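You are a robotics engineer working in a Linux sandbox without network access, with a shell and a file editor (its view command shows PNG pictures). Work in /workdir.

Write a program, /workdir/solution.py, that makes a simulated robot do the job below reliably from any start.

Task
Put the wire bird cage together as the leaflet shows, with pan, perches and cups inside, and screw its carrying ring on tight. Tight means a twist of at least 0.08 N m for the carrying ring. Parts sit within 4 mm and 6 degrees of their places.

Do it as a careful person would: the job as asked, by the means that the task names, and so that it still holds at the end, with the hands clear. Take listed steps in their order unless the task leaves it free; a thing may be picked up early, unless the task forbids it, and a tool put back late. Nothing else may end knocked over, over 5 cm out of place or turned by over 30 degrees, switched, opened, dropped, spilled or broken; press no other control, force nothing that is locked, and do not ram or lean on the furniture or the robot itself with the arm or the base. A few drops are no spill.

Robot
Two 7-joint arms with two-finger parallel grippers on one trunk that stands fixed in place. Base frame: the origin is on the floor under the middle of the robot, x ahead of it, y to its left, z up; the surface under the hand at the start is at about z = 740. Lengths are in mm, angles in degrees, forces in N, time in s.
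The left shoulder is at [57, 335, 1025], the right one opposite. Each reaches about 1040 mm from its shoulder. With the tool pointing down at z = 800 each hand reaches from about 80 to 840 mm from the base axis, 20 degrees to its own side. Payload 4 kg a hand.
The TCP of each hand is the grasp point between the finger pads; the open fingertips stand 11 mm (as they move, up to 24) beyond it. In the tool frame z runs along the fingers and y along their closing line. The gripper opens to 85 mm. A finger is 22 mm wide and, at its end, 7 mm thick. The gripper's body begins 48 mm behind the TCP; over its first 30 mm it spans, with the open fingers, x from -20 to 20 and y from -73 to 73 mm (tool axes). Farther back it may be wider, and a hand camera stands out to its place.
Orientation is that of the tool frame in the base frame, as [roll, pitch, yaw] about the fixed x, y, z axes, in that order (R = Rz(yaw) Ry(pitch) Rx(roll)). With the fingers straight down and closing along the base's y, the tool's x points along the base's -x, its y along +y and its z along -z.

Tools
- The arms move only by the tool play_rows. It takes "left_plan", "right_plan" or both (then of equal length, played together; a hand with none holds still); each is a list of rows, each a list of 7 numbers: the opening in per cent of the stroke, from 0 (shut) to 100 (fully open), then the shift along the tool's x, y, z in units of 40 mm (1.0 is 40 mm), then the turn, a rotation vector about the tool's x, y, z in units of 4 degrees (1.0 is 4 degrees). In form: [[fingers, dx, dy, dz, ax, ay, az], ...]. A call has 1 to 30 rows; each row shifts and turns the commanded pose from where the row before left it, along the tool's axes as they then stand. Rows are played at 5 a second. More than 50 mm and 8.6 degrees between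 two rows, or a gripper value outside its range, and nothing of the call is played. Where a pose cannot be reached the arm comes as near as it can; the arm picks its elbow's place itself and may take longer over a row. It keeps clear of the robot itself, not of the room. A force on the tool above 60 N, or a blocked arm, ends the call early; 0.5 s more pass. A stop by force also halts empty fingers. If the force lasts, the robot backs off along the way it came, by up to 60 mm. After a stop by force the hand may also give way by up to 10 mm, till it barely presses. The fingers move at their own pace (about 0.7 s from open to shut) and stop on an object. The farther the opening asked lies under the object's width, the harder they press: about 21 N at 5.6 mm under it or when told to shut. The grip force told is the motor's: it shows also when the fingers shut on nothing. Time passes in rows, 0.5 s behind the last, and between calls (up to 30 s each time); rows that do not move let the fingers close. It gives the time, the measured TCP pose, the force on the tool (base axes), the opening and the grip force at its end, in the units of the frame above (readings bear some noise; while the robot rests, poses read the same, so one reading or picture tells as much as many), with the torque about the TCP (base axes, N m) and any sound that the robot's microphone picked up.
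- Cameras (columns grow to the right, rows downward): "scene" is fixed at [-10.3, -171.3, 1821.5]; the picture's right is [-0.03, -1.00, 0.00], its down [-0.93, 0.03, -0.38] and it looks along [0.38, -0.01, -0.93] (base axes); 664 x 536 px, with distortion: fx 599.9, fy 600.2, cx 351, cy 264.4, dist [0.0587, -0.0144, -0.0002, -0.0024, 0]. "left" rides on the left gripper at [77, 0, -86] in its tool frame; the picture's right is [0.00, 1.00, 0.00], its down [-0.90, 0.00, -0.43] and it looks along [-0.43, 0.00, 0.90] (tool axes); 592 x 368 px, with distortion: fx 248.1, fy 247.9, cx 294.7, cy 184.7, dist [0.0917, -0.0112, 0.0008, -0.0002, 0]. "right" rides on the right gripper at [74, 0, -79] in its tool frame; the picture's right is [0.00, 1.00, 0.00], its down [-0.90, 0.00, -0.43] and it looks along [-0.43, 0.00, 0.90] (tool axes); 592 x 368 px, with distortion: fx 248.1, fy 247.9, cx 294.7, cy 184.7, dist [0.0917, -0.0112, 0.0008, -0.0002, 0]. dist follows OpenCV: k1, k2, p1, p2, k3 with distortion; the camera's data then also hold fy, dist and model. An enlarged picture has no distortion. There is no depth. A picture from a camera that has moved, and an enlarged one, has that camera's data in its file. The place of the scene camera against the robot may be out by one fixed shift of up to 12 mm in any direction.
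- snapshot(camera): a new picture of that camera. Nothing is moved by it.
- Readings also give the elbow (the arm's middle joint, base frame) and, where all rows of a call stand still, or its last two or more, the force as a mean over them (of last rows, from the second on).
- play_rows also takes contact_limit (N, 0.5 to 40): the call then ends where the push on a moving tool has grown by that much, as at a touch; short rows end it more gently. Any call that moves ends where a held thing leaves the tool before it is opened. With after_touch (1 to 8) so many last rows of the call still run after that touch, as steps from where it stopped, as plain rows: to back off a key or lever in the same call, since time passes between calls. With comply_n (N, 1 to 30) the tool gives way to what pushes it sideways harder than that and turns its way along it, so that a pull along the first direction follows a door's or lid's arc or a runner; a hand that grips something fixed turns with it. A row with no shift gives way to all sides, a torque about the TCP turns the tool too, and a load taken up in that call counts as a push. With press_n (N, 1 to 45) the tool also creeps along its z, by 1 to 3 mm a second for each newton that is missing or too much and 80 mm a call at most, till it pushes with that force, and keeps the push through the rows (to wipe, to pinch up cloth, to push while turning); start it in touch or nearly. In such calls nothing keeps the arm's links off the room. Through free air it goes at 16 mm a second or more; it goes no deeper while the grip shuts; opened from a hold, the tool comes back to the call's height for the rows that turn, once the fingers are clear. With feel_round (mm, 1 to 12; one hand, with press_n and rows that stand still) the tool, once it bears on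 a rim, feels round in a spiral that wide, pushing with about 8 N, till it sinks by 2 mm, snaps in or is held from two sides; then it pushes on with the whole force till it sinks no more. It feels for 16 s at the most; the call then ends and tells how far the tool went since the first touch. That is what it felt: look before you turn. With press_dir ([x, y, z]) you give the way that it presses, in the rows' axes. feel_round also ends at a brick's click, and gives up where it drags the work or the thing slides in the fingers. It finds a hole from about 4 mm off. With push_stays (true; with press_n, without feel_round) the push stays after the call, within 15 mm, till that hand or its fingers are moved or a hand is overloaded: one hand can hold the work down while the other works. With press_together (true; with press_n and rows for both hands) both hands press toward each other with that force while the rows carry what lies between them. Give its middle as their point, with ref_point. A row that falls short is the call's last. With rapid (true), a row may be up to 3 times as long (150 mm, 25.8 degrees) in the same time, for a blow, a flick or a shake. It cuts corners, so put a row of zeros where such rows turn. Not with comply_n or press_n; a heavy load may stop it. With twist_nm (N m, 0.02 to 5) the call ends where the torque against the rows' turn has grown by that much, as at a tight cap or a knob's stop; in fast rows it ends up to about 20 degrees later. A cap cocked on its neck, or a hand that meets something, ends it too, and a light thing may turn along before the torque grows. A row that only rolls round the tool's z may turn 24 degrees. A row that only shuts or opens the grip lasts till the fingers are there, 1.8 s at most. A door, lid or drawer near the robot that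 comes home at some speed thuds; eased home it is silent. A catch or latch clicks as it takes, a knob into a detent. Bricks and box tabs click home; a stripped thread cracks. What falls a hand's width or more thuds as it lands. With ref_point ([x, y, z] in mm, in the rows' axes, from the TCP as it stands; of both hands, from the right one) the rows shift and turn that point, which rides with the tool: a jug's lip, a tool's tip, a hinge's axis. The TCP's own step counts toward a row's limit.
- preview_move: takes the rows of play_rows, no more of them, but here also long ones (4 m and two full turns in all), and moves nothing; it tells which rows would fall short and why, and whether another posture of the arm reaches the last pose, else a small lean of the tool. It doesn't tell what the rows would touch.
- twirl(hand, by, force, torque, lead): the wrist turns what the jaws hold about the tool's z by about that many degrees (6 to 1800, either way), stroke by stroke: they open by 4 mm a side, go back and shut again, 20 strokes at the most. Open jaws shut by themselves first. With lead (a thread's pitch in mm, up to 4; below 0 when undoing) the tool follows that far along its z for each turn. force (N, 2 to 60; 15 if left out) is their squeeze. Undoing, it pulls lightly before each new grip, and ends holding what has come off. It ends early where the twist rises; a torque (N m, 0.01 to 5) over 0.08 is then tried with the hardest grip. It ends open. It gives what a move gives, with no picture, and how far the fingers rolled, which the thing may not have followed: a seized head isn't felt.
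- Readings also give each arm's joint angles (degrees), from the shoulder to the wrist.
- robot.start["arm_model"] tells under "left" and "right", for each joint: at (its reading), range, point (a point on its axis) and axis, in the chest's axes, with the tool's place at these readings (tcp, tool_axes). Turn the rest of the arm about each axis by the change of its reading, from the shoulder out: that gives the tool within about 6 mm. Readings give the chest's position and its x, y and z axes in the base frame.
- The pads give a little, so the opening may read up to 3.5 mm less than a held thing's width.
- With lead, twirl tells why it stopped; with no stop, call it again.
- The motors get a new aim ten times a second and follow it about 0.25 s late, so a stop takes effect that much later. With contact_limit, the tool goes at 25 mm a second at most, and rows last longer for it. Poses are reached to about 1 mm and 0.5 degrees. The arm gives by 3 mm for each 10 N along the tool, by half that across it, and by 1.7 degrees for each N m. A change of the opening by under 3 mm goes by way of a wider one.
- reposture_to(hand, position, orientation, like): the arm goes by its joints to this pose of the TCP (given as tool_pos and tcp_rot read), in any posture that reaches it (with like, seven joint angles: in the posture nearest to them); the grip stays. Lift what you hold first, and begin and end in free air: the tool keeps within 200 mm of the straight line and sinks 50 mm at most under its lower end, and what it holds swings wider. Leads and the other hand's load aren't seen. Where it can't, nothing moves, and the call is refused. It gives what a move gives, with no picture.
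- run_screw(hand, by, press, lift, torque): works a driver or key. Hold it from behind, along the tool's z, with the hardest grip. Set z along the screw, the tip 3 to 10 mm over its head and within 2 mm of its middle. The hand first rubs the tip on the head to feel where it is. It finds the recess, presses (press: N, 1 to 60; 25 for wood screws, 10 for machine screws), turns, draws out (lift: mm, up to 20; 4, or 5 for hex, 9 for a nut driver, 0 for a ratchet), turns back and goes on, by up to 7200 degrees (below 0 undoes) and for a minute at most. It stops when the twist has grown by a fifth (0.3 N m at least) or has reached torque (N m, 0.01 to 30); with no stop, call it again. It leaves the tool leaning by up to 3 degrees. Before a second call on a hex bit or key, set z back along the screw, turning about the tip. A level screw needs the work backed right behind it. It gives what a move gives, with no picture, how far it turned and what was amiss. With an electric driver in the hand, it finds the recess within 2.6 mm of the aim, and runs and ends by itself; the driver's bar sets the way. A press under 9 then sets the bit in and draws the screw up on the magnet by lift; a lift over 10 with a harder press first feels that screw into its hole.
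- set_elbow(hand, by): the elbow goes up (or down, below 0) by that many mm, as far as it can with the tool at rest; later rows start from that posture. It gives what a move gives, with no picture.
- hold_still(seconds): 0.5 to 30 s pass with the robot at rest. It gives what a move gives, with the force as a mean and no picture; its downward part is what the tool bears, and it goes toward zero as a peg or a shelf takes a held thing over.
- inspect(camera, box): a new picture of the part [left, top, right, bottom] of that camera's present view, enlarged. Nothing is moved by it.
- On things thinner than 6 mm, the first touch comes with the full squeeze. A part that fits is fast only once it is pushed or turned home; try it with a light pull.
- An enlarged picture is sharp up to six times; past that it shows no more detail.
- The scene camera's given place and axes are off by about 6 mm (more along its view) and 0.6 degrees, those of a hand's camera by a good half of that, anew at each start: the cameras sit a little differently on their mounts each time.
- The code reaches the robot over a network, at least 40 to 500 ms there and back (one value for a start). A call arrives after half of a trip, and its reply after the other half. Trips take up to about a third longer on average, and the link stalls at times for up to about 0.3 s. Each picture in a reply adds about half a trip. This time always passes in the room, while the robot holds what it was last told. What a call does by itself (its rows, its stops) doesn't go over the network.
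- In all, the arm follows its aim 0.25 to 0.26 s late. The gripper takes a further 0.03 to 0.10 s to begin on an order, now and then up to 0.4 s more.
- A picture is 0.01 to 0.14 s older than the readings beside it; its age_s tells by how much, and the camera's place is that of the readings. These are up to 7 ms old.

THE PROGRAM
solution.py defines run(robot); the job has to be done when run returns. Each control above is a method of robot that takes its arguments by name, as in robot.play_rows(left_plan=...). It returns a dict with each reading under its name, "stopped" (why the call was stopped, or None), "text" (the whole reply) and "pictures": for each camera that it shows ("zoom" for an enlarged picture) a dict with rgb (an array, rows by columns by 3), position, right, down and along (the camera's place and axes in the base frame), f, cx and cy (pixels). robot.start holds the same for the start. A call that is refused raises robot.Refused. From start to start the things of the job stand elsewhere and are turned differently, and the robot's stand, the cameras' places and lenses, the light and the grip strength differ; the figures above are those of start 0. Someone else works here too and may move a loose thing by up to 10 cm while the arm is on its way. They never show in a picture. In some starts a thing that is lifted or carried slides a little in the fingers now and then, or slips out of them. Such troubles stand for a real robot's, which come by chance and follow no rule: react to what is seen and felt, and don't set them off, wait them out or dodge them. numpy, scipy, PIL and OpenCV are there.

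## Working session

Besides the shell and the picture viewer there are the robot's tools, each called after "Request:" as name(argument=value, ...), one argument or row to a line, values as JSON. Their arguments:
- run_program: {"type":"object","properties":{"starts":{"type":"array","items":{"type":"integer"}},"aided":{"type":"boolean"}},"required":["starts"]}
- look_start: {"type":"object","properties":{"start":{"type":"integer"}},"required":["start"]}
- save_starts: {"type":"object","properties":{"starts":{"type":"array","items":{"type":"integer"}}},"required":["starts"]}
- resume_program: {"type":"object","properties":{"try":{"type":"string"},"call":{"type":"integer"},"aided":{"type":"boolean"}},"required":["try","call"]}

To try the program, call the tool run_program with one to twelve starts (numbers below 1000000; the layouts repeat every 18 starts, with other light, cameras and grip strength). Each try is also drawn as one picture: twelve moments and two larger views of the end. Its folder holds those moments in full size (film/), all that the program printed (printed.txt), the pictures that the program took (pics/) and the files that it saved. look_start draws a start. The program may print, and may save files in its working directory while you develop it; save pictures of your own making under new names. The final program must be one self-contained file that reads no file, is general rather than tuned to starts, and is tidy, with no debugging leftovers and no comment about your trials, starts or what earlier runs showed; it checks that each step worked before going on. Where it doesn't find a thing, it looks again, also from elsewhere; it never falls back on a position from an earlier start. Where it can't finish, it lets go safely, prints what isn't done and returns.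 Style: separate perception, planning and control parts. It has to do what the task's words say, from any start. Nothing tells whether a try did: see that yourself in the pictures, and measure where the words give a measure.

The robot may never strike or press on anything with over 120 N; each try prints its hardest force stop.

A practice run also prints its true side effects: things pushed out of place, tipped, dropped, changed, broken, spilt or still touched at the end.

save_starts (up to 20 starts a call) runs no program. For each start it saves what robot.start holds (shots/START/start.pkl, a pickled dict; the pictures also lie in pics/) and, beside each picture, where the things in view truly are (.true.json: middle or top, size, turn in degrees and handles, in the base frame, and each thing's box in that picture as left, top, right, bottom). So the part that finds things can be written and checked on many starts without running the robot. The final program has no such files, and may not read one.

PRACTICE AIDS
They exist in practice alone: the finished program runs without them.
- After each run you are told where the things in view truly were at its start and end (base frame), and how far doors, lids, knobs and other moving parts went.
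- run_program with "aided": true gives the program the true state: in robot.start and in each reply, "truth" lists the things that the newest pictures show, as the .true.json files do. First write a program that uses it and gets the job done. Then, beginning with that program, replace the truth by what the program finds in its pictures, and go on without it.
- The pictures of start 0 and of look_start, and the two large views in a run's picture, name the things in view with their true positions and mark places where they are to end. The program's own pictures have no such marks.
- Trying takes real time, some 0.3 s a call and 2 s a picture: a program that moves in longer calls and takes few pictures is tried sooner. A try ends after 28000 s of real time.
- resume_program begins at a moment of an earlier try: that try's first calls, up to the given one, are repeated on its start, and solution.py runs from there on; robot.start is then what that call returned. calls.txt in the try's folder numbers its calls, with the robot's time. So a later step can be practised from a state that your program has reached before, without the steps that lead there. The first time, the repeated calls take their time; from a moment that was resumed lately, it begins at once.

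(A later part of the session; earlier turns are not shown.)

```bash
cd /workdir && cat src/e_planning.py src/f_control.py
```

```text
# ----------------------------------------------------------------------------
# Planning: what an arm reaches, and free ways for a hand
# ----------------------------------------------------------------------------

DOWN = frame(np.diag([-1.0, 1.0, -1.0]))
LINK_RADIUS = 50.0
MARGIN = 20.0


class Reach:
    """An arm seen as shoulder, elbow and wrist."""

    def __init__(self, model, chest):
        points = carry(chest, model["point"])
        self.shoulder = points[1]
        self.upper, self.fore = np.linalg.norm(points[3] - points[1]), np.linalg.norm(points[5] - points[3])
        self.hand = np.linalg.norm(carry(chest, model["tcp"]) - points[5])
        tool = chest[:3, :3] @ np.array(model["tool_axes"]).T
        self.roll_sign = np.sign(tool[:, 2] @ chest[:3, :3] @ model["axis"][6])
        self.roll_zero = model["at"][6] + self.roll_sign * heading((points[5] - points[3]) @ tool)
        self.most_bend, self.most_roll = model["range"][5][1], model["range"][6][1]

    def joints(self, pose, raised=Z):
        """The elbow and the wrist, with the elbow swung toward `raised`."""
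        wrist = carry(pose, [0, 0, -self.hand])
        span = np.linalg.norm(wrist - self.shoulder)
        line = (wrist - self.shoulder) / span
        along = min((self.upper ** 2 - self.fore ** 2 + span ** 2) / (2 * span), self.upper)
        aside = unit(raised - line * (raised @ line)) * np.sqrt(self.upper ** 2 - along ** 2)
        return self.shoulder + along * line + aside, wrist

    def roll(self, pose, raised=Z):
        """The angle of the last joint."""
        elbow, wrist = self.joints(pose, raised)
        return wrapped(self.roll_zero - self.roll_sign * heading((wrist - elbow) @ pose[:3, :3]))

    def strain(self, pose):
        """0 for an easy pose, about 1 near a joint's limit and infinite beyond."""
        elbow, wrist = self.joints(pose)
        span, full = np.linalg.norm(wrist - self.shoulder), self.upper + self.fore
        bend = angle_between(wrist - elbow, pose[:3, 2])
        excess = np.array([(span - 0.85 * full) / (0.125 * full), (0.48 * full - span) / (0.13 * full),
                           (bend - self.most_bend + 22) / 18, (35 - bend) / 23, (230 - wrist[0]) / 150])
        return np.inf if excess.max() > 1 else (np.maximum(excess, 0) ** 2).sum()

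    def effort(self, pose):
        """The strain, and more where the last joint nears the end of its range."""
        return self.strain(pose) + max(abs(self.roll(pose)) - 135, 0) / 30


def between(start, end, shares, whole_turns=0):
    """Poses on the way: the tool's axis swings straight over while the tool rolls about it."""
    swing = unit(np.cross(start[:3, 2], end[:3, 2])) * angle_between(start[:3, 2], end[:3, 2])
    roll = heading(end[:3, 0] @ (turn(swing, 1) @ start)[:3, :3]) + 360 * whole_turns
    return [frame((turn(swing, share) @ start @ turn(Z, roll * share))[:3, :3],
                  start[:3, 3] + share * (end[:3, 3] - start[:3, 3])) for share in shares]


def stride(start, end, whole_turns=0, step=45.0, angle=8.0):
    """Poses a row apart from `start` to `end`, setting off and arriving gently."""
    distance, turned = apart(start, between(start, end, [0.05], whole_turns)[0])
    rows = 20 * max(distance / step, turned / angle)
    for count in itertools.count(1):
        ramp = np.arange(1.0, count + 1)
        lengths = np.minimum(np.minimum(ramp, ramp[::-1]) ** 1.5 / 5, 1)
        if lengths.sum() >= rows:
            return between(start, end, np.cumsum(lengths) / lengths.sum(), whole_turns)


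def limb(start, end):
    """An arm's link as an obstacle."""
    along = unit(end - start)
    across = unit(np.cross(along, Z + 0.01 * Y))
    return (frame(np.c_[across, np.cross(along, across), along], start),
            Shape(boxes=[centred(LINK_RADIUS, LINK_RADIUS, (0, np.linalg.norm(end - start)))]))


def clearance(points, obstacles, table, enough=60.0):
    """The least distance, up to `enough`, from points to the table and to (pose, shape) obstacles."""
    least = min(points[:, 2].min() - table, enough)
    for pose, shape in obstacles:
        local = carry(inverse(pose), points)
        near = np.all((local > shape.low - enough) & (local < shape.high + enough), axis=1)
        if near.any():
            least = min(least, shape.distance(local[near]))
    return least


class Mover:
    """A hand with its load among obstacles. `skin` holds their outer points in the tool frame."""

    def __init__(self, reach, skin, obstacles, table):
        self.reach, self.skin, self.obstacles, self.table = reach, skin, obstacles, table

    def room(self, pose):
        forearm = np.linspace(*self.reach.joints(pose), 8)
        return min(clearance(carry(pose, self.skin), self.obstacles, self.table),
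                   clearance(forearm, self.obstacles, self.table, 60 + LINK_RADIUS) - LINK_RADIUS)

    def turns(self, start, end, raised, roll):
        """The whole turns to add on the way so that the last joint, now at `roll`, stays within its range."""
        def final_roll(turns):
            poses = between(start, end, np.linspace(0, 1, 13), turns)
            rolls = np.unwrap([roll, *(self.reach.roll(pose, raised) for pose in poses)], period=360)
            return abs(rolls[-1]) + 0.1 * abs(rolls[-1] - rolls[0])
        return min((0, -1, 1), key=final_roll)

    def escape(self, pose):
        """The nearest pose with the full margin that a straight move reaches from `pose`."""
        ways = sorted(itertools.product((0, -25, 25), (0, -25, 25), (0, 30, 80, 150)), key=np.linalg.norm)
        poses = (shift(*way) @ pose for way in ways)
        return next((end for end in poses if self.room(end) > MARGIN and self.passes(pose, end, 0)), pose)

    def stopovers(self, pose):
        """Free poses near `pose`, above it and nearer to the arm's easy reach."""
        pose = self.escape(pose)
        easy = self.reach.shoulder + (330, -np.sign(self.reach.shoulder[1]) * 100, 0)
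        inward = unit((easy - pose[:3, 3]) * (1, 1, 0))
        poses = (shift(*(inward * back + Z * rise)) @ pose
                 for rise, back in itertools.product((0, 30, 70, 130, 200, 280), (0, 60, 140, 240)))
        most_roll = max(abs(self.reach.roll(pose)) + 5, 160)
        return [pose for pose in poses if np.isfinite(self.reach.strain(pose))
                and abs(self.reach.roll(pose)) < most_roll and self.room(pose) > MARGIN]

    def passes(self, start, end, turns):
        """Whether a leg is in reach and keeps its margin, which may be less near a tight end."""
        poses = stride(start, end, turns, 30, 10)
        if not all(np.isfinite(self.reach.strain(pose)) for pose in poses[1:]):
            return False
        ends = [(pose[:3, 3], self.room(pose) - 1.5) for pose in (start, end)]
        return all(self.room(pose) > min(MARGIN, *(room + 0.1 * np.linalg.norm(pose[:3, 3] - at) for at, room in ends))
                   for pose in poses[::2] + poses[1::2])

    def way(self, start, goal, raised, roll):
        """Legs (end pose, whole turns) of the quickest free way from `start` to `goal`, or None."""
        turns = self.turns(start, goal, raised, roll)
        if self.passes(start, goal, turns):
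            return [(goal, turns)]
        outward, inward = [start, *self.stopovers(start)], [*self.stopovers(goal), goal]
        poses = outward + inward
        places, late = np.array([pose[:3, 3] for pose in poses]), np.arange(len(poses)) >= len(outward)
        turning = len(stride(start, frame(goal[:3, :3], start[:3, 3]), turns))
        lengths = np.linalg.norm(places[:, None] - places, axis=-1) / 45
        costs = 3 + 0.3 * lengths + np.maximum(lengths, turning * (late[:, None] != late))
        costs[late[:, None] & ~late] = 0
        free = {}
        while len(free) < 400:
            previous = dijkstra(costs, indices=0, return_predecessors=True)[1]
            if previous[-1] < 0:
                break
            path = [len(poses) - 1]
            while path[0]:
                path.insert(0, previous[path[0]])
            legs = [(a, b, turns * int(late[a] != late[b])) for a, b in zip(path, path[1:])]
            for a, b, leg_turns in legs:
                if (a, b) not in free:
                    free[a, b] = self.passes(poses[a], poses[b], leg_turns)
                costs[a, b] *= free[a, b]
            if all(free[a, b] for a, b, _ in legs):
                return [(poses[b], leg_turns) for _, b, leg_turns in legs]
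        return None


def gaze(mount, target, bearing, elevation, distance):
    """The tool pose whose camera looks at `target` from that direction, with the fingers above its line of sight."""
    outward = shift(*target) @ turn(Z, bearing) @ turn(Y, -elevation) @ shift(distance)
    return outward @ frame(np.c_[-Y, Z, -X]) @ inverse(mount)


# ----------------------------------------------------------------------------
# Planning: how each kind of part is held and set in
# ----------------------------------------------------------------------------

ROOF_SEAT = shift(z=POST_TOP - 8)


@dataclass(eq=False)
class Grip:
    """A way of holding a part."""
    pose: np.ndarray        # of the tool, in the part's frame
    width: float            # of the part between the fingers
    opening: float          # of the fingers on their way to and from the part
    price: float = 0.0
    aside: float = 0.0      # how far the hand steps aside so as not to see the part edge-on
    aloft: bool = False     # whether the part can leave it only for the other hand


@dataclass(eq=False)
class Recipe:
    """Poses are in the part's frame, seats in the base's."""
    shape: Shape
    places: list            # for each place in the cage, the seats that fill it
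    stances: list           # turns that leave the part looking the same
    grips: list             # those that set it in
    entry: float            # height over the seat at which the cage begins to guide the part
    spots: list             # the points that have to be lined up
    slack: tuple            # how the part may sit askew in the fingers
    play: float             # how closely it has to be lined up
    watched: bool = False   # whether the other hand's camera has to guide it
    holds: list = ()        # the grips that take it from where none of the others can


def spins(count):
    return [turn(Z, 360 * k / count) for k in range(count)]


def pinch(point, width, depth, *turns):
    """The tool pose whose fingertips reach `depth` past a point: from above, unless it is turned."""
    return np.linalg.multi_dot([shift(*point), *turns, DOWN, shift(z=depth - fingertip(width))])


def wall_seat(quarter):
    return turn(Z, 90 * quarter) @ shift(0, -WALL_AT[1 - quarter % 2], FLOOR_Z)


def wall_recipe(shape, quarters):
    """A wall is held by its top; one that lies flat is first taken with the fingers between its bars."""
    half, span = shape.high[0] - WIRE, 2 * (BAR_PITCH + BAR)
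    grips = [Grip(pinch((0, 0, WALL_HEIGHT - 6), 2.8, 15.3, flip, turn(Y, tilt)), 2.8, 28, tilt / 100, 55)
             for flip in spins(2) for tilt in (0, 15, 30, 45)]
    holds = [Grip(pinch((0, 0, 62), span, 0.5, turn(X, side), turn(Z, yaw)), span, span + 5, aloft=True)
             for side in (-90, 90) for yaw in (-90, 90)]
    return Recipe(shape, [[wall_seat(quarter)] for quarter in quarters], [SAME], grips, POST_TOP - FLOOR_Z,
                  [(-half, 0, 0), (half, 0, 0)], (2.5, 2, 2.5, 1.5, 2, 0.7), 0.75, True, holds)


def cup_recipe(ringed_seat):
    """A cup is held by its band; one that lies or stands far off is first set down with a slanted grip."""
    places = [[ringed_seat @ shift(x, HOLDER_Y, HOLDER_Z + 1 - CUP_STEP) @ turn(Z, yaw) for yaw in (90, -90)]
              for x in (-HOLDER_X, HOLDER_X)]
    band, width = (0, 0, (CUP_STEP + CUP_HEIGHT) / 2), 2 * CUP_RADIUS
    holds = [Grip(pinch(band, width, 6, turn(Y, tilt)), width, 56, abs(tilt) / 100) for tilt in (-45, -30, 30, 45, 60)]
    return Recipe(CUP, places, spins(24), [Grip(pinch(band, width, 4), width, 56)], CUP_STEP, [(0, 0, 0)],
                  (2, 0.7, 2, 1, 3, 0), 0.9, holds=holds)


def pan_recipe():
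    grips = [Grip(pinch((0, PAN_HALF[1] - 0.5, PAN_HEIGHT), 2.5, 14.3, flip) @ shift(-20), 2.5, 28) for flip in spins(2)]
    return Recipe(PAN, [[shift(z=FLOOR_Z) @ spin for spin in spins(2)]], spins(2), grips, 6,
                  [(-75, -45, PAN_HEIGHT), (75, -45, PAN_HEIGHT)], (2, 2, 2, 2.5, 2, 1), 0.9, True)


def perch_recipe():
    places = [[shift(x, 0, FLOOR_Z + PERCH_Z) @ spin @ LYING for spin in spins(2)] for x in (-HOOK_X, HOOK_X)]
    grips = [Grip(pinch((0, 0, 0), 10, depth, inverse(LYING), turn(Z, 90)), 10, 28, price)
             for depth, price in ((12.4, 0), (4, 2))]
    return Recipe(PERCH, places, [SAME, turn(Y, 180)], grips, POST_TOP - FLOOR_Z - PERCH_Z + 5,
                  [(0, 0, -67), (0, 0, 67)], (2, 0.7, 2, 0.1, 2.5, 0.7), 0.9)


def roof_recipe():
    grips = [Grip(pinch((0, 0, HUB_TOP), 2 * HUB_RADIUS, 17, spin), 2 * HUB_RADIUS, 50) for spin in spins(12)]
    return Recipe(ROOF, [[ROOF_SEAT @ spin for spin in spins(2)]], spins(2), grips, 8,
                  [(-105, -75, 0), (105, 75, 0), (-105, 75, 0), (105, -75, 0)], (2, 0.7, 2, 1, 2, 2), 0.7, True)


def ring_recipe():
    """The ring is held by its loop; one that lies is first taken by its nut or slantwise."""
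    centre, wire, nut = (0, 0, LOOP_Z), 4.4, 2 * NUT_RADIUS
    holds = [Grip(pinch((0, 0, 0.5), nut, 5, spin, turn(Y, 90), flip), nut, 44, 1, aloft=True)
             for spin in spins(4)[:2] for flip in spins(2)]
    holds += [Grip(pinch(centre, wire, 7, turn(Y, tilt)), wire, 36, abs(tilt) / 100) for tilt in (-45, -30, 30, 45, 55)]
    return Recipe(RING, [[ROOF_SEAT @ shift(z=HUB_TOP) @ spin for spin in spins(24)]], spins(2),
                  [Grip(pinch(centre, wire, 16), wire, 36)], STUD_TOP - HUB_TOP, [(0, 0, 0)],
                  (2, 0.5, 1, 0.7, 3, 0.5), 0.7, holds=holds)
# ----------------------------------------------------------------------------
# Control: moving an arm, and looking through its camera
# ----------------------------------------------------------------------------

STIFF = 30.0    # rows that would give way only at this force run straighter than plain ones


class Trouble(Exception):
    """A step did not go as planned."""


class NoWay(Trouble):
    """A hand cannot get to where it is wanted."""


class Lost(Trouble):
    """A thing is not where it was thought to be."""

    def __init__(self, thing, how="is not where it was"):
        super().__init__(f"the {thing.name} {how}")
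        thing.leave()


@dataclass(eq=False)
class Thing:
    """`pose` is None while the thing is carried or lost; `seat` is its frame in the base's once it is fitted."""
    name: str
    shape: Shape
    pose: np.ndarray = None
    seat: np.ndarray = None
    last: np.ndarray = None

    def leave(self):
        """Keeps the pose only as the last one known."""
        if self.pose is not None:
            self.last, self.pose = self.pose, None


def camera_frame(picture):
    return frame(np.c_[picture["right"], picture["down"], picture["along"]], picture["position"])


class Arm:
    """One arm with its gripper and camera. `load` is the held thing and `grip` its pose in the tool frame."""

    def __init__(self, robot, side):
        start = robot.start
        self.robot, self.side, self.other = robot, side, None
        self.reach = Reach(start["arm_model"][side], frame(np.array(start["chest axes"]).T, start["chest position"]))
        self.read(start)
        self.lens = start["pictures"][side]
        stated = inverse(self.pose) @ camera_frame(self.lens)
        self.mount = frame(Rotation.from_matrix(stated[:3, :3]).as_matrix(), stated[:3, 3])
        self.aim, self.opening, self.clear_opening = self.pose, FULL_GAP, 0.0
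        self.load, self.grip, self.load_width = None, SAME, 0.0

    @property
    def held(self):
        """The pose of the load."""
        return self.pose @ self.grip

    def read(self, reply):
        def reading(name):
            return np.array(reply[f"{self.side}_{name}"], float)
        axes = Rotation.from_euler("xyz", reading("tcp_rot"), degrees=True).as_matrix()
        self.pose, self.elbow = frame(axes, reading("tool_pos")), reading("elbow")
        self.force, self.moment, self.gap = reading("wrist_force"), reading("moment"), float(reading("finger_gap"))
        self.joints = reading("joint angles")

    def call(self, control, **arguments):
        try:
            reply = getattr(self.robot, control)(**arguments)
        except self.robot.Refused as refusal:
            raise Trouble(f"{control} was refused: {refusal}") from refusal
        for arm in (self, self.other):
            if f"{arm.side}_tool_pos" in reply:
                arm.read(reply)
        return reply

    def play(self, poses, opening=None, **options):
        """Moves through poses, one a row. Returns why the arm stopped early, or None."""
        self.opening = self.opening if opening is None else float(np.clip(opening, 0, FULL_GAP))
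        steps = (to_twist(inverse(a) @ b) / [40, 40, 40, 4, 4, 4] for a, b in zip([self.aim, *poses], poses))
        rows = [[100 * self.opening / FULL_GAP, *map(float, step)] for step in steps]
        stopped = None
        while rows and not stopped:
            stopped = self.call("play_rows", **{f"{self.side}_plan": rows[:30]}, **options)["stopped"]
            rows = rows[30:]
        distance, angle = apart(self.pose, poses[-1])
        self.aim = self.pose if stopped or distance > 4 or angle > 1.5 else poses[-1]
        for arm in (self, self.other):
            arm.mind_load(stopped or "")
        return stopped

    def mind_load(self, stopped):
        if self.load and (self.gap < 0.4 * self.load_width or f"{self.side} hand): the held thing left" in stopped):
            part, self.load = self.load, None
            part.pose = self.held
            raise Lost(part, "has slipped out of the fingers")

    def grasp(self, part, width):
        """Shuts the fingers on a part of that width."""
        self.fingers(0)
        if abs(self.gap - width) > np.clip(0.15 * width, 1.5, 3.6):
            raise Lost(part, "is not between the fingers")
        self.load, self.grip, self.load_width = part, inverse(self.pose) @ part.pose, self.gap
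        part.leave()

    def release(self, opening):
        self.load = None
        self.fingers(opening)

    def follow(self, legs, opening=None):
        """Moves through free air along legs of (end pose, whole turns)."""
        poses = [self.aim]
        for end, turns in legs:
            if turns or max(apart(poses[-1], end)) > 0.05:
                poses += stride(poses[-1], end, turns)
        stopped = self.play(poses[1:] or poses, opening)
        distance, angle = apart(self.pose, poses[-1])
        if stopped or distance > 12 or angle > 5:
            raise Trouble(f"the {self.side} hand ended {distance:.0f} mm and {angle:.0f} degrees short: {stopped}")

    def go(self, goal, opening=None):
        self.follow([(goal, 0)], opening)

    def nudge(self, goal, points, tolerance):
        """Brings points of the tool frame over their places at `goal`, as near as the arm's finest steps allow."""
        for attempt in range(8):
            errors = carry(goal, points) - carry(self.pose, points)
            turned = apart(self.pose, goal)[1] > 0.8 or abs(errors - errors.mean(0))[:, :2].max() > 0.45
            aside = np.linalg.norm(errors[:, :2], axis=1).max()
            if not turned and aside < tolerance + 0.05 * attempt and abs(errors[:, 2].mean()) < 1:
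                break
            self.aim = self.pose
            self.play(stride(self.pose, goal if turned else shift(*errors.mean(0)) @ self.pose), comply_n=STIFF)

    def slide(self, way, opening=None):
        """Moves straight by `way` at a moderate pace."""
        stopped = self.play(stride(self.aim, shift(*way) @ self.aim, step=25), opening, comply_n=STIFF)
        if stopped:
            raise Trouble(f"the {self.side} hand was stopped: {stopped}")

    def feel(self, way, force):
        """Moves straight by `way` until the push has grown by `force`. Returns whether it touched."""
        shares = np.linspace(0, 1, 2 + int(np.linalg.norm(way) / 6))[1:]
        poses = between(self.aim, shift(*way) @ self.aim, shares)
        return self.play(poses, comply_n=STIFF, contact_limit=force) is not None

    def press(self, force, poses, **options):
        """Pushes straight down with `force` while going through poses."""
        downward = [float(part) for part in -self.pose[2, :3]]
        stopped = self.play(poses, press_n=force, press_dir=downward, **options)
        self.aim = self.pose
        return stopped

    def fingers(self, opening):
        self.play([self.aim], opening)

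    def window(self, points, margin):
        """The box of the camera's picture that holds the points, enlarged six times at most."""
        local = carry(inverse(self.pose @ self.mount), points)
        flat = np.clip(local[:, :2] / np.maximum(local[:, 2:], 20), -1.5, 1.5)
        squared, (k1, k2) = (flat ** 2).sum(1, keepdims=True), self.lens["dist"][:2]
        pixels = flat * (1 + k1 * squared + k2 * squared ** 2) * self.lens["f"] + (self.lens["cx"], self.lens["cy"])
        border = margin * self.lens["f"] / max(local[:, 2].mean(), 20)
        size = np.array(self.lens["rgb"].shape[1::-1])
        low, high = np.clip(pixels.min(0) - border, 0, size), np.clip(pixels.max(0) + border, 0, size)
        half = size / 2 * np.clip(((high - low) / size).max(), 1 / 6, 1)
        middle = np.clip((low + high) / 2, half, size - half)
        return [int(round(edge)) for edge in (*(middle - half), *(middle + half))]

    def look(self, points=None, margin=10):
        """An enlarged view of the points, or the camera's whole view."""
        window = [0, 0, *self.lens["rgb"].shape[1::-1]] if points is None else self.window(points, margin)
        picture = self.call("inspect", camera=self.side, box=window)["pictures"]["zoom"]
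        hands = [(arm.pose, hand_shape(round(arm.gap))) for arm in (self, self.other)]
        return View(picture, self.pose @ self.mount, hands)

    def calibrate(self):
        """Finds how the camera sits on the hand from its view of the open fingers."""
        view = self.look(carry(self.pose, PADS.corners), 5)
        view.screens = []
        play = leeway((2, 2, 2, 0.35, 0.35, 0.35), self.mount)
        for offset in [(0, 0, 0), *itertools.product((-3, 3), (-3, 3), (-3, 3, 8))]:
            fit = locate([view], PADS, self.pose @ shift(*offset), play)
            if fit.quality > 0.85:
                self.mount = inverse(fit.pose) @ view.pose
                return True
        return False

    def skin(self, opening=None):
        """The outer points of the hand and its load, in the tool frame."""
        hand = hand_shape(round(self.gap if opening is None else opening)).skin
        return hand if self.load is None else np.vstack([hand, carry(self.grip, self.load.shape.skin)])

    def obstacles(self, pose=None):
        """The hand and its links, and then its load, as the other arm has to avoid them."""
        pose = self.pose if pose is None else pose
        elbow, wrist = self.reach.joints(pose, self.elbow - self.reach.shoulder)
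        held = [] if self.load is None else [(pose @ self.grip, self.load.shape)]
        return [(pose, hand_shape(round(self.gap))), limb(elbow, wrist), limb(self.reach.shoulder, elbow), *held]
```

```bash
cd /workdir && cat src/g_cell.py src/h_choosing.py
```

```text
# ----------------------------------------------------------------------------
# Control: both arms among the things on the table
# ----------------------------------------------------------------------------

KIT = [("leaflet", LEAFLET), ("base", BASE), ("rack", RACK), ("door wall", DOOR_WALL), ("ringed wall", RINGED_WALL),
       *[("long wall", LONG_WALL)] * 2, *[("perch", PERCH)] * 2, ("roof", ROOF), ("pan", PAN), *[("cup", CUP)] * 2,
       ("carrying ring", RING)]
GOOD_FIT, FAIR_FIT = 0.6, 0.5     # the lesser one will do where there is little leeway


class Cell:
    """The arms and what is known of the things around them."""

    def __init__(self, robot):
        self.arms = left, right = Arm(robot, "left"), Arm(robot, "right")
        left.other, right.other = right, left
        self.table = 740.0
        self.things = [Thing(name, shape) for name, shape in KIT]
        self.base, self.rack = self.one(BASE), self.one(RACK)

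    def all(self, *shapes):
        return [thing for thing in self.things if thing.shape in shapes]

    def one(self, shape):
        return self.all(shape)[0]

    def obstacles(self, but=None):
        return [(thing.pose, thing.shape) for thing in self.things if thing is not but and thing.pose is not None]

    def set_base(self, pose):
        self.base.pose = pose
        for thing in self.things:
            if thing.seat is not None:
                thing.pose = pose @ thing.seat

    def mover(self, arm, more=(), but=None, opening=None):
        return Mover(arm.reach, arm.skin(opening), self.obstacles(but) + list(more), self.table)

    def way(self, arm, goal, opening=None):
        mover = self.mover(arm, arm.other.obstacles(), opening=opening)
        return mover.way(arm.pose, goal, arm.elbow - arm.reach.shoulder, arm.joints[6])

    def travel(self, arm, goal, opening=None):
        """Takes a hand to a pose by a free way, sending the other one aside if need be."""
        idle = arm.other.load is None
        crowded = idle and Mover(arm.reach, arm.skin(), arm.other.obstacles(), 0).room(goal) < MARGIN
        legs = None if crowded else self.way(arm, goal, opening)
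        if legs is None and idle:
            self.park(arm.other)
            legs = self.way(arm, goal, opening)
        if legs is None:
            raise NoWay(f"there is no free way for the {arm.side} hand")
        arm.follow(legs, opening)

    def park(self, arm):
        """Moves a hand up and out to its own side."""
        side = np.sign(arm.reach.shoulder[1])
        for ahead, out in ((400, 470), (330, 600), (480, 380)):
            spot = level(ahead, side * out, self.table + 350, heading(arm.pose[:3, 1]) - 90) @ DOWN
            legs = self.way(arm, spot)
            if legs is not None:
                return arm.follow(legs)
        raise NoWay(f"the {arm.side} hand cannot make room")

    def back_off(self, arm):
        """Lifts a hand straight out of whatever it is in or near."""
        mover = self.mover(arm, () if arm.load else arm.other.obstacles(), arm.load)
        least = 50 if arm.pose[2, 3] < self.table + 200 else 0
        height = next((height for height in range(least, 200, 20) if mover.room(shift(z=height) @ arm.pose) > 12), least)
        if height:
            arm.aim = arm.pose
            arm.slide(Z * height)

    def face(self, arm, target, distances, elevations, liking=lambda outward: 0, other_at=(), spots=()):
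        """Takes a hand to where its camera sees `target` and the `spots`.

        `liking` prices the direction from the target to the camera; `other_at` are poses that the other hand has to stay free to take.
        """
        options = []
        for distance, elevation, bearing in itertools.product(distances, elevations, range(0, 360, 12)):
            pose = gaze(arm.mount, target, bearing, elevation, distance)
            cost = (arm.reach.effort(pose) + liking(-(pose @ arm.mount)[:3, 2])
                    + 0.0005 * apart(arm.pose, pose)[0] + 0.003 * abs(arm.reach.roll(pose) - arm.joints[6])
                    + 0.02 * abs(elevation - elevations[0]) + 0.003 * abs(distance - distances[0]))
            if np.isfinite(cost):
                options.append((cost, pose))
        mover = self.mover(arm, [solid for pose in other_at for solid in arm.other.obstacles(pose)], opening=FULL_GAP)
        screens, points = arm.other.obstacles()[:3] if other_at else [], np.array([target, *spots])

        def serves(pose):
            eye = (pose @ arm.mount)[:3, 3]
            hidden = (shape.hides(carry(inverse(at), points), carry(inverse(at), eye)).any() for at, shape in screens)
            return mover.room(pose) > 35 and not any(hidden)

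        tried = []
        for _, pose in sorted(options, key=lambda option: option[0]):
            if len(tried) < 8 and all(apart(pose, other)[0] > 100 for other in tried) and serves(pose):
                if not other_at:
                    return self.travel(arm, pose, FULL_GAP)
                legs = self.way(arm, pose, FULL_GAP)
                if legs is not None:
                    return arm.follow(legs, FULL_GAP)
                tried.append(pose)
        raise NoWay(f"the {arm.side} hand has no place to look from")

    def refine(self, arm, thing):
        """Takes a close look at a thing and corrects its pose."""
        view = arm.look(carry(thing.pose, thing.shape.corners), 14)
        fit = locate([view], thing.shape, thing.pose, roughly(thing.shape, thing.pose), self.obstacles(thing))
        if fit.quality < GOOD_FIT:
            raise Lost(thing)
        thing.pose = fit.pose

    def find_base(self, views, more=()):
        """Corrects the base's pose from views that show it."""
        for spread, enough in (((1.5, 1, 0.2, 0.6), FAIR_FIT), ((5, 1.5, 0.3, 2.5), GOOD_FIT)):
            fit = locate(views, BASE, self.base.pose, resting(self.base.pose, *spread),
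                         [*self.obstacles(self.base), *more])
            if fit.quality >= enough:
                return self.set_base(fit.pose)
        raise Lost(self.base)

    def find_load(self, arm, views, play):
        """Corrects how a part lies in the hand from views that show it."""
        for scale in (1, 3):
            fit = locate(views, arm.load.shape, arm.held, play * scale, self.obstacles(arm.load))
            if fit.quality >= GOOD_FIT:
                arm.grip = inverse(arm.pose) @ fit.pose
                return
        raise Trouble(f"the {arm.load.name} in the {arm.side} hand cannot be made out")


# ----------------------------------------------------------------------------
# Control: looking for things
# ----------------------------------------------------------------------------

TABLE_AREA, BACKGROUND = ((200, -800), (850, 500)), ((620, -500), (1000, 400))
STATIONS = [("left", 420, 280, 0), ("left", 490, 280, 33), ("right", 420, -140, 0), ("right", 490, -140, 33),
            ("right", 490, -560, 33), ("right", 420, -560, 0)]


class Scout:
    """Finds things with the cameras on the hands."""

    def __init__(self, cell):
        self.cell, self.surveyed = cell, False

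    def heights(self):
        """Things rest on the table, on a board or on the base."""
        return self.cell.table - 3, self.cell.table + FLOOR_Z

    def known(self, thing):
        """What else is in the pictures; the cage's parts go with the base."""
        return [(other.pose, other.shape) for other in self.cell.things if other is not thing and other.pose is not None
                and not (thing is self.cell.base and other.seat is not None)]

    def sweep(self):
        """Views of the whole table from above."""
        views = []
        for side, ahead, across, pitch in STATIONS:
            arm = next(arm for arm in self.cell.arms if arm.side == side)
            if arm.load is None:
                station = shift(ahead, across, self.cell.table + 350) @ turn(Y, -pitch) @ turn(Z, 180) @ DOWN
                self.cell.travel(arm, station, FULL_GAP)
                views.append(arm.look())
        return views

    def study(self, groups, distance, facing=None):
        """For each group of points, close views from two sides, both askew to the direction `facing` if it is given."""
        middle, views = np.vstack(groups).mean(0), [[] for _ in groups]
        arms = sorted((arm for arm in self.cell.arms if arm.load is None),
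                      key=lambda arm: np.linalg.norm(middle - arm.reach.shoulder))

        def liking(outward):
            askew = 0 if facing is None else (abs(wrapped(heading(outward) - facing, 180)) / 40 - 1) ** 2
            return askew + sum(max(32 - angle_between(outward, view.eye - middle), 0) / 8 for view in views[0])

        for arm in np.repeat(arms, 2):
            if len(views[0]) < 2:
                with contextlib.suppress(NoWay):
                    self.cell.face(arm, middle, (distance, distance + 60, distance + 140), (58, 50, 66), liking)
                    for seen, points in zip(views, groups):
                        seen.append(arm.look(points, 25))
        if not views[0]:
            raise NoWay("no hand has a place to look from")
        return views

    def accept(self, thing, fit):
        if fit.quality >= GOOD_FIT:
            thing.pose = fit.pose
            if thing is self.cell.base:
                turned = thing.last is not None and fit.pose[:3, 0] @ thing.last[:3, 0] < 0
                self.cell.set_base(fit.pose @ turn(Z, 180 * turned))
        return thing.pose is not None

    def examine(self, thing, guess):
        """Looks closely whether a thing is near a guess."""
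        shape, known = thing.shape, self.known(thing)
        facing = heading(guess[:3, 1]) if shape.fittings and lean(guess) < 45 else None
        views = self.study([carry(guess, shape.corners)], 240 + shape.radius, facing)[0]
        middle = carry(guess, shape.middle)[:2]
        guesses = spot(views, shape, (middle - 25, middle + 25), self.heights(), known, 4)
        return self.accept(thing, recognise(views, shape, [guess, *guesses], known))

    def search(self, thing, views, area, tries):
        """Examines the likeliest places in the views, one after the other."""
        ruled_out = []
        for _ in range(tries):
            guess = spot(views, thing.shape, area, self.heights(), self.known(thing) + ruled_out)[0]
            if self.examine(thing, guess):
                return True
            ruled_out.append((guess, thing.shape))
        return False

    def find(self, thing):
        """Looks for a thing where it last was, then round about and then all over the table."""
        if thing.last is not None:
            middle = np.array([*carry(thing.last, thing.shape.middle)[:2], self.cell.table])
            around = middle + 170 * np.array([X, Y, -X, -Y])
            views = self.study([around], 400)[0]
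            fit = recognise(views, thing.shape, [thing.last], self.known(thing))
            if fit.quality >= GOOD_FIT and self.examine(thing, fit.pose):
                return
            if self.search(thing, views, (around.min(0)[:2], around.max(0)[:2]), 2):
                return
        if not self.search(thing, self.sweep(), TABLE_AREA, 4):
            raise Trouble(f"the {thing.name} cannot be found")

    def take_stock(self):
        """Looks which of the walls and perches are in their places in the rack."""
        cell = self.cell
        parts = cell.all(DOOR_WALL, RINGED_WALL, LONG_WALL, PERCH)
        places = [shift(RACK_MIDDLE, y, BOARD_TOP) @ turn(X, -5) for y in RACK_SLOTS]
        places += [shift(x, -80, 24) @ LYING for x in RACK_PERCHES]
        for part, place in zip(parts, places):
            part.pose = cell.rack.pose @ place
        groups = [carry(part.pose, part.shape.corners) for part in parts]
        for part, views in zip(parts, self.study(groups, 400, heading(cell.rack.pose[:3, 1]))):
            part.leave()
            self.accept(part, recognise(views, part.shape, [part.last], self.known(part)))

    def survey(self):
        """Finds the things on the table, the large ones first. What is missed here is looked for when it is needed."""
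        cell, views = self.cell, self.sweep()
        for thing in cell.things:
            thing.pose = None
        for thing in cell.all(LEAFLET, BASE, RACK, ROOF, PAN):
            known, area = self.known(thing), BACKGROUND if thing.shape is LEAFLET else TABLE_AREA
            guess = spot(views, thing.shape, area, self.heights(), known)[0]
            fit = recognise(views, thing.shape, [guess], known)
            if thing.shape is LEAFLET:
                thing.pose = guess
            elif not self.accept(thing, fit) and not self.search(thing, views, area, 2):
                self.find(thing)
            if thing is cell.base:
                cell.table = thing.pose[2, 3]
            if thing is cell.rack:
                self.take_stock()
        for thing in cell.things:
            if thing.pose is None:
                self.search(thing, views, TABLE_AREA, 3)
        self.surveyed = True

# ----------------------------------------------------------------------------
# Planning: which hand takes which part, and where to
# ----------------------------------------------------------------------------

STANDOFF, POISE = 60.0, 28.0


@dataclass
class Plan:
    """An arm takes a part, in a stance and with a grip, to a seat in the cage or else to a stage on the way."""
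    cost: float
    recipe: Recipe
    part: Thing
    arm: Arm = None
    stance: np.ndarray = None
    grip: Grip = None
    seat: np.ndarray = None
    stage: np.ndarray = None


def hover(recipe, seat):
    """The height over a seat at which a part is clear of the cage."""
    return max(POST_TOP - carry(seat, recipe.shape.corners)[:, 2].min(), recipe.entry) + 22


def standoff(arm, grip, pose):
    """Where a hand takes its last look at a part before it goes in to `pose`."""
    return min((pose @ shift(0, side * grip.aside, -STANDOFF) for side in (-1, 1)), key=arm.reach.strain)


class Planner:
    """Weighs the ways of taking parts by how easy they are on the arms and how much room they leave."""

    def __init__(self, cell):
        self.cell, self.shunned = cell, []

    def shun(self, plan):
        """Makes a way that has failed less attractive."""
        self.shunned.append((plan.part, plan.arm, plan.grip))

    def free_places(self, recipe):
        taken = [thing.seat for thing in self.cell.things if thing.seat is not None]
        return [place for place in recipe.places if all(apart(seat, place[0])[0] > 10 for seat in taken)]

    def grip_effort(self, arm, grip, part, pose, more=()):
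        """The effort of getting the fingers round a part that is at `pose`, with `more` obstacles about."""
        cell, tool = self.cell, pose @ grip.pose
        outside = standoff(arm, grip, tool)
        effort = max(arm.reach.effort(tool), arm.reach.strain(outside))
        if not np.isfinite(effort):
            return np.inf
        floor = min(lowest(part.shape, pose), cell.table + BOARD_TOP)
        mover = Mover(arm.reach, hand_shape(round(grip.opening)).skin, [*cell.obstacles(part), *more], floor)
        room, beyond = min(mover.room(tool @ shift(z=-back)) for back in (0, POISE)), mover.room(outside)
        crowding = 3 * np.exp(-room / 4) + 2 * np.exp(-beyond / 12) if min(room, beyond) > -0.5 else np.inf
        return grip.price + effort + crowding + 4 * abs(tool[2, 1]) + 1.5 * self.shunned.count((part, arm, grip))

    def seat_effort(self, arm, recipe, seat, grip):
        pose = self.cell.base.pose @ seat @ grip.pose
        return max(arm.reach.effort(shift(z=height) @ pose) for height in (0, hover(recipe, seat)))

    def seatings(self, recipe, part, pose, arms, more=()):
        """For each free place, the easiest plan that sets in a part which is at `pose`."""
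        places, base = self.free_places(recipe), self.cell.base.pose
        best = [Plan(np.inf, recipe, part) for _ in places]
        for arm, grip in itertools.product(arms, recipe.grips):
            ends = [(self.seat_effort(arm, recipe, seat, grip), k, seat, arm.reach.roll(base @ seat @ grip.pose))
                    for k, place in enumerate(places) for seat in place]
            ends = [end for end in ends if np.isfinite(end[0])]
            for stance in recipe.stances if ends else ():
                tool = pose @ stance @ grip.pose
                start = self.grip_effort(arm, grip, part, pose @ stance, more) if lean(tool) > 125 else np.inf
                for effort, k, seat, last_roll in ends:
                    cost = start + effort + abs(arm.reach.roll(tool) - last_roll) / 500
                    if cost < best[k].cost:
                        best[k] = Plan(cost, recipe, part, arm, stance, grip, seat)
        return best

    def stages(self, aloft):
        """Upright poses from which a part can be taken anew: in the air, or where there is a flat, free spot."""
        cell, pan = self.cell, self.cell.one(PAN)
        if aloft:
            spots = [(x, y, cell.table + z) for x in (380, 480) for y in (-200, 0, 200) for z in (120, 240)]
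        else:
            spots = [*carry(pan.last, [(-50, 0, 0), (0, 0, 0), (50, 0, 0)]),
                     *carry(cell.rack.pose, [(85, y, BOARD_TOP) for y in (50, 110)])]
        return [level(*spot, yaw) for spot in spots for yaw in range(0, 360, 30)]

    def staging(self, recipe, part):
        """The easiest plan that brings a part to a stage from which it can be set in."""
        cell, options, plans = self.cell, [], []
        for arm, grip in itertools.product(cell.arms, recipe.holds):
            efforts = [self.grip_effort(arm, grip, part, part.pose @ stance) for stance in recipe.stances]
            for stage in self.stages(grip.aloft) if np.isfinite(min(efforts)) else ():
                cost = min(efforts) + arm.reach.effort(stage @ grip.pose) + apart(part.pose, stage)[0] / 2000
                options.append(Plan(cost, recipe, part, arm, recipe.stances[np.argmin(efforts)], grip, stage=stage))
        for plan in sorted(options, key=lambda plan: plan.cost):
            if len(plans) == 10 or not np.isfinite(plan.cost):
                break
            arm, stage, tool = plan.arm, plan.stage, plan.stage @ plan.grip.pose
            hand = Mover(arm.reach, hand_shape(round(plan.grip.opening)).skin, cell.obstacles(part), cell.table)
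            load = clearance(carry(stage, part.shape.skin), cell.obstacles(part), -np.inf)
            room = min(hand.room(tool), hand.room(tool @ shift(z=-STANDOFF)))
            if min(room, load) > 30 if plan.grip.aloft else room > 6 and load > -3:
                arms, more = ([arm.other], arm.obstacles(tool)) if plan.grip.aloft else (cell.arms, [])
                plan.cost += min(later.cost for later in self.seatings(recipe, part, stage, arms, more))
                plan.cost += 3 * np.exp(-room / 12)
                plans += [plan] if np.isfinite(plan.cost) else []
        if not plans:
            raise NoWay(f"no hand can take the {part.name} to its place")
        return min(plans, key=lambda plan: plan.cost)

    def choose(self, tasks):
        """The easiest plan for one of a step's (recipe, part) pairs that leaves the other part an easy one."""
        plans = {(i, k): plan for i, (recipe, part) in enumerate(tasks)
                 for k, plan in enumerate(self.seatings(recipe, part, part.pose, self.cell.arms))}

        def total(key):
            rest = (min(plan.cost, 20) for (i, k), plan in plans.items() if i != key[0] and k != key[1])
            return 1.1 * plans[key].cost + min(rest, default=0)

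        plan = plans[min(plans, key=total)]
        return plan if np.isfinite(plan.cost) else self.staging(*tasks[0])
```

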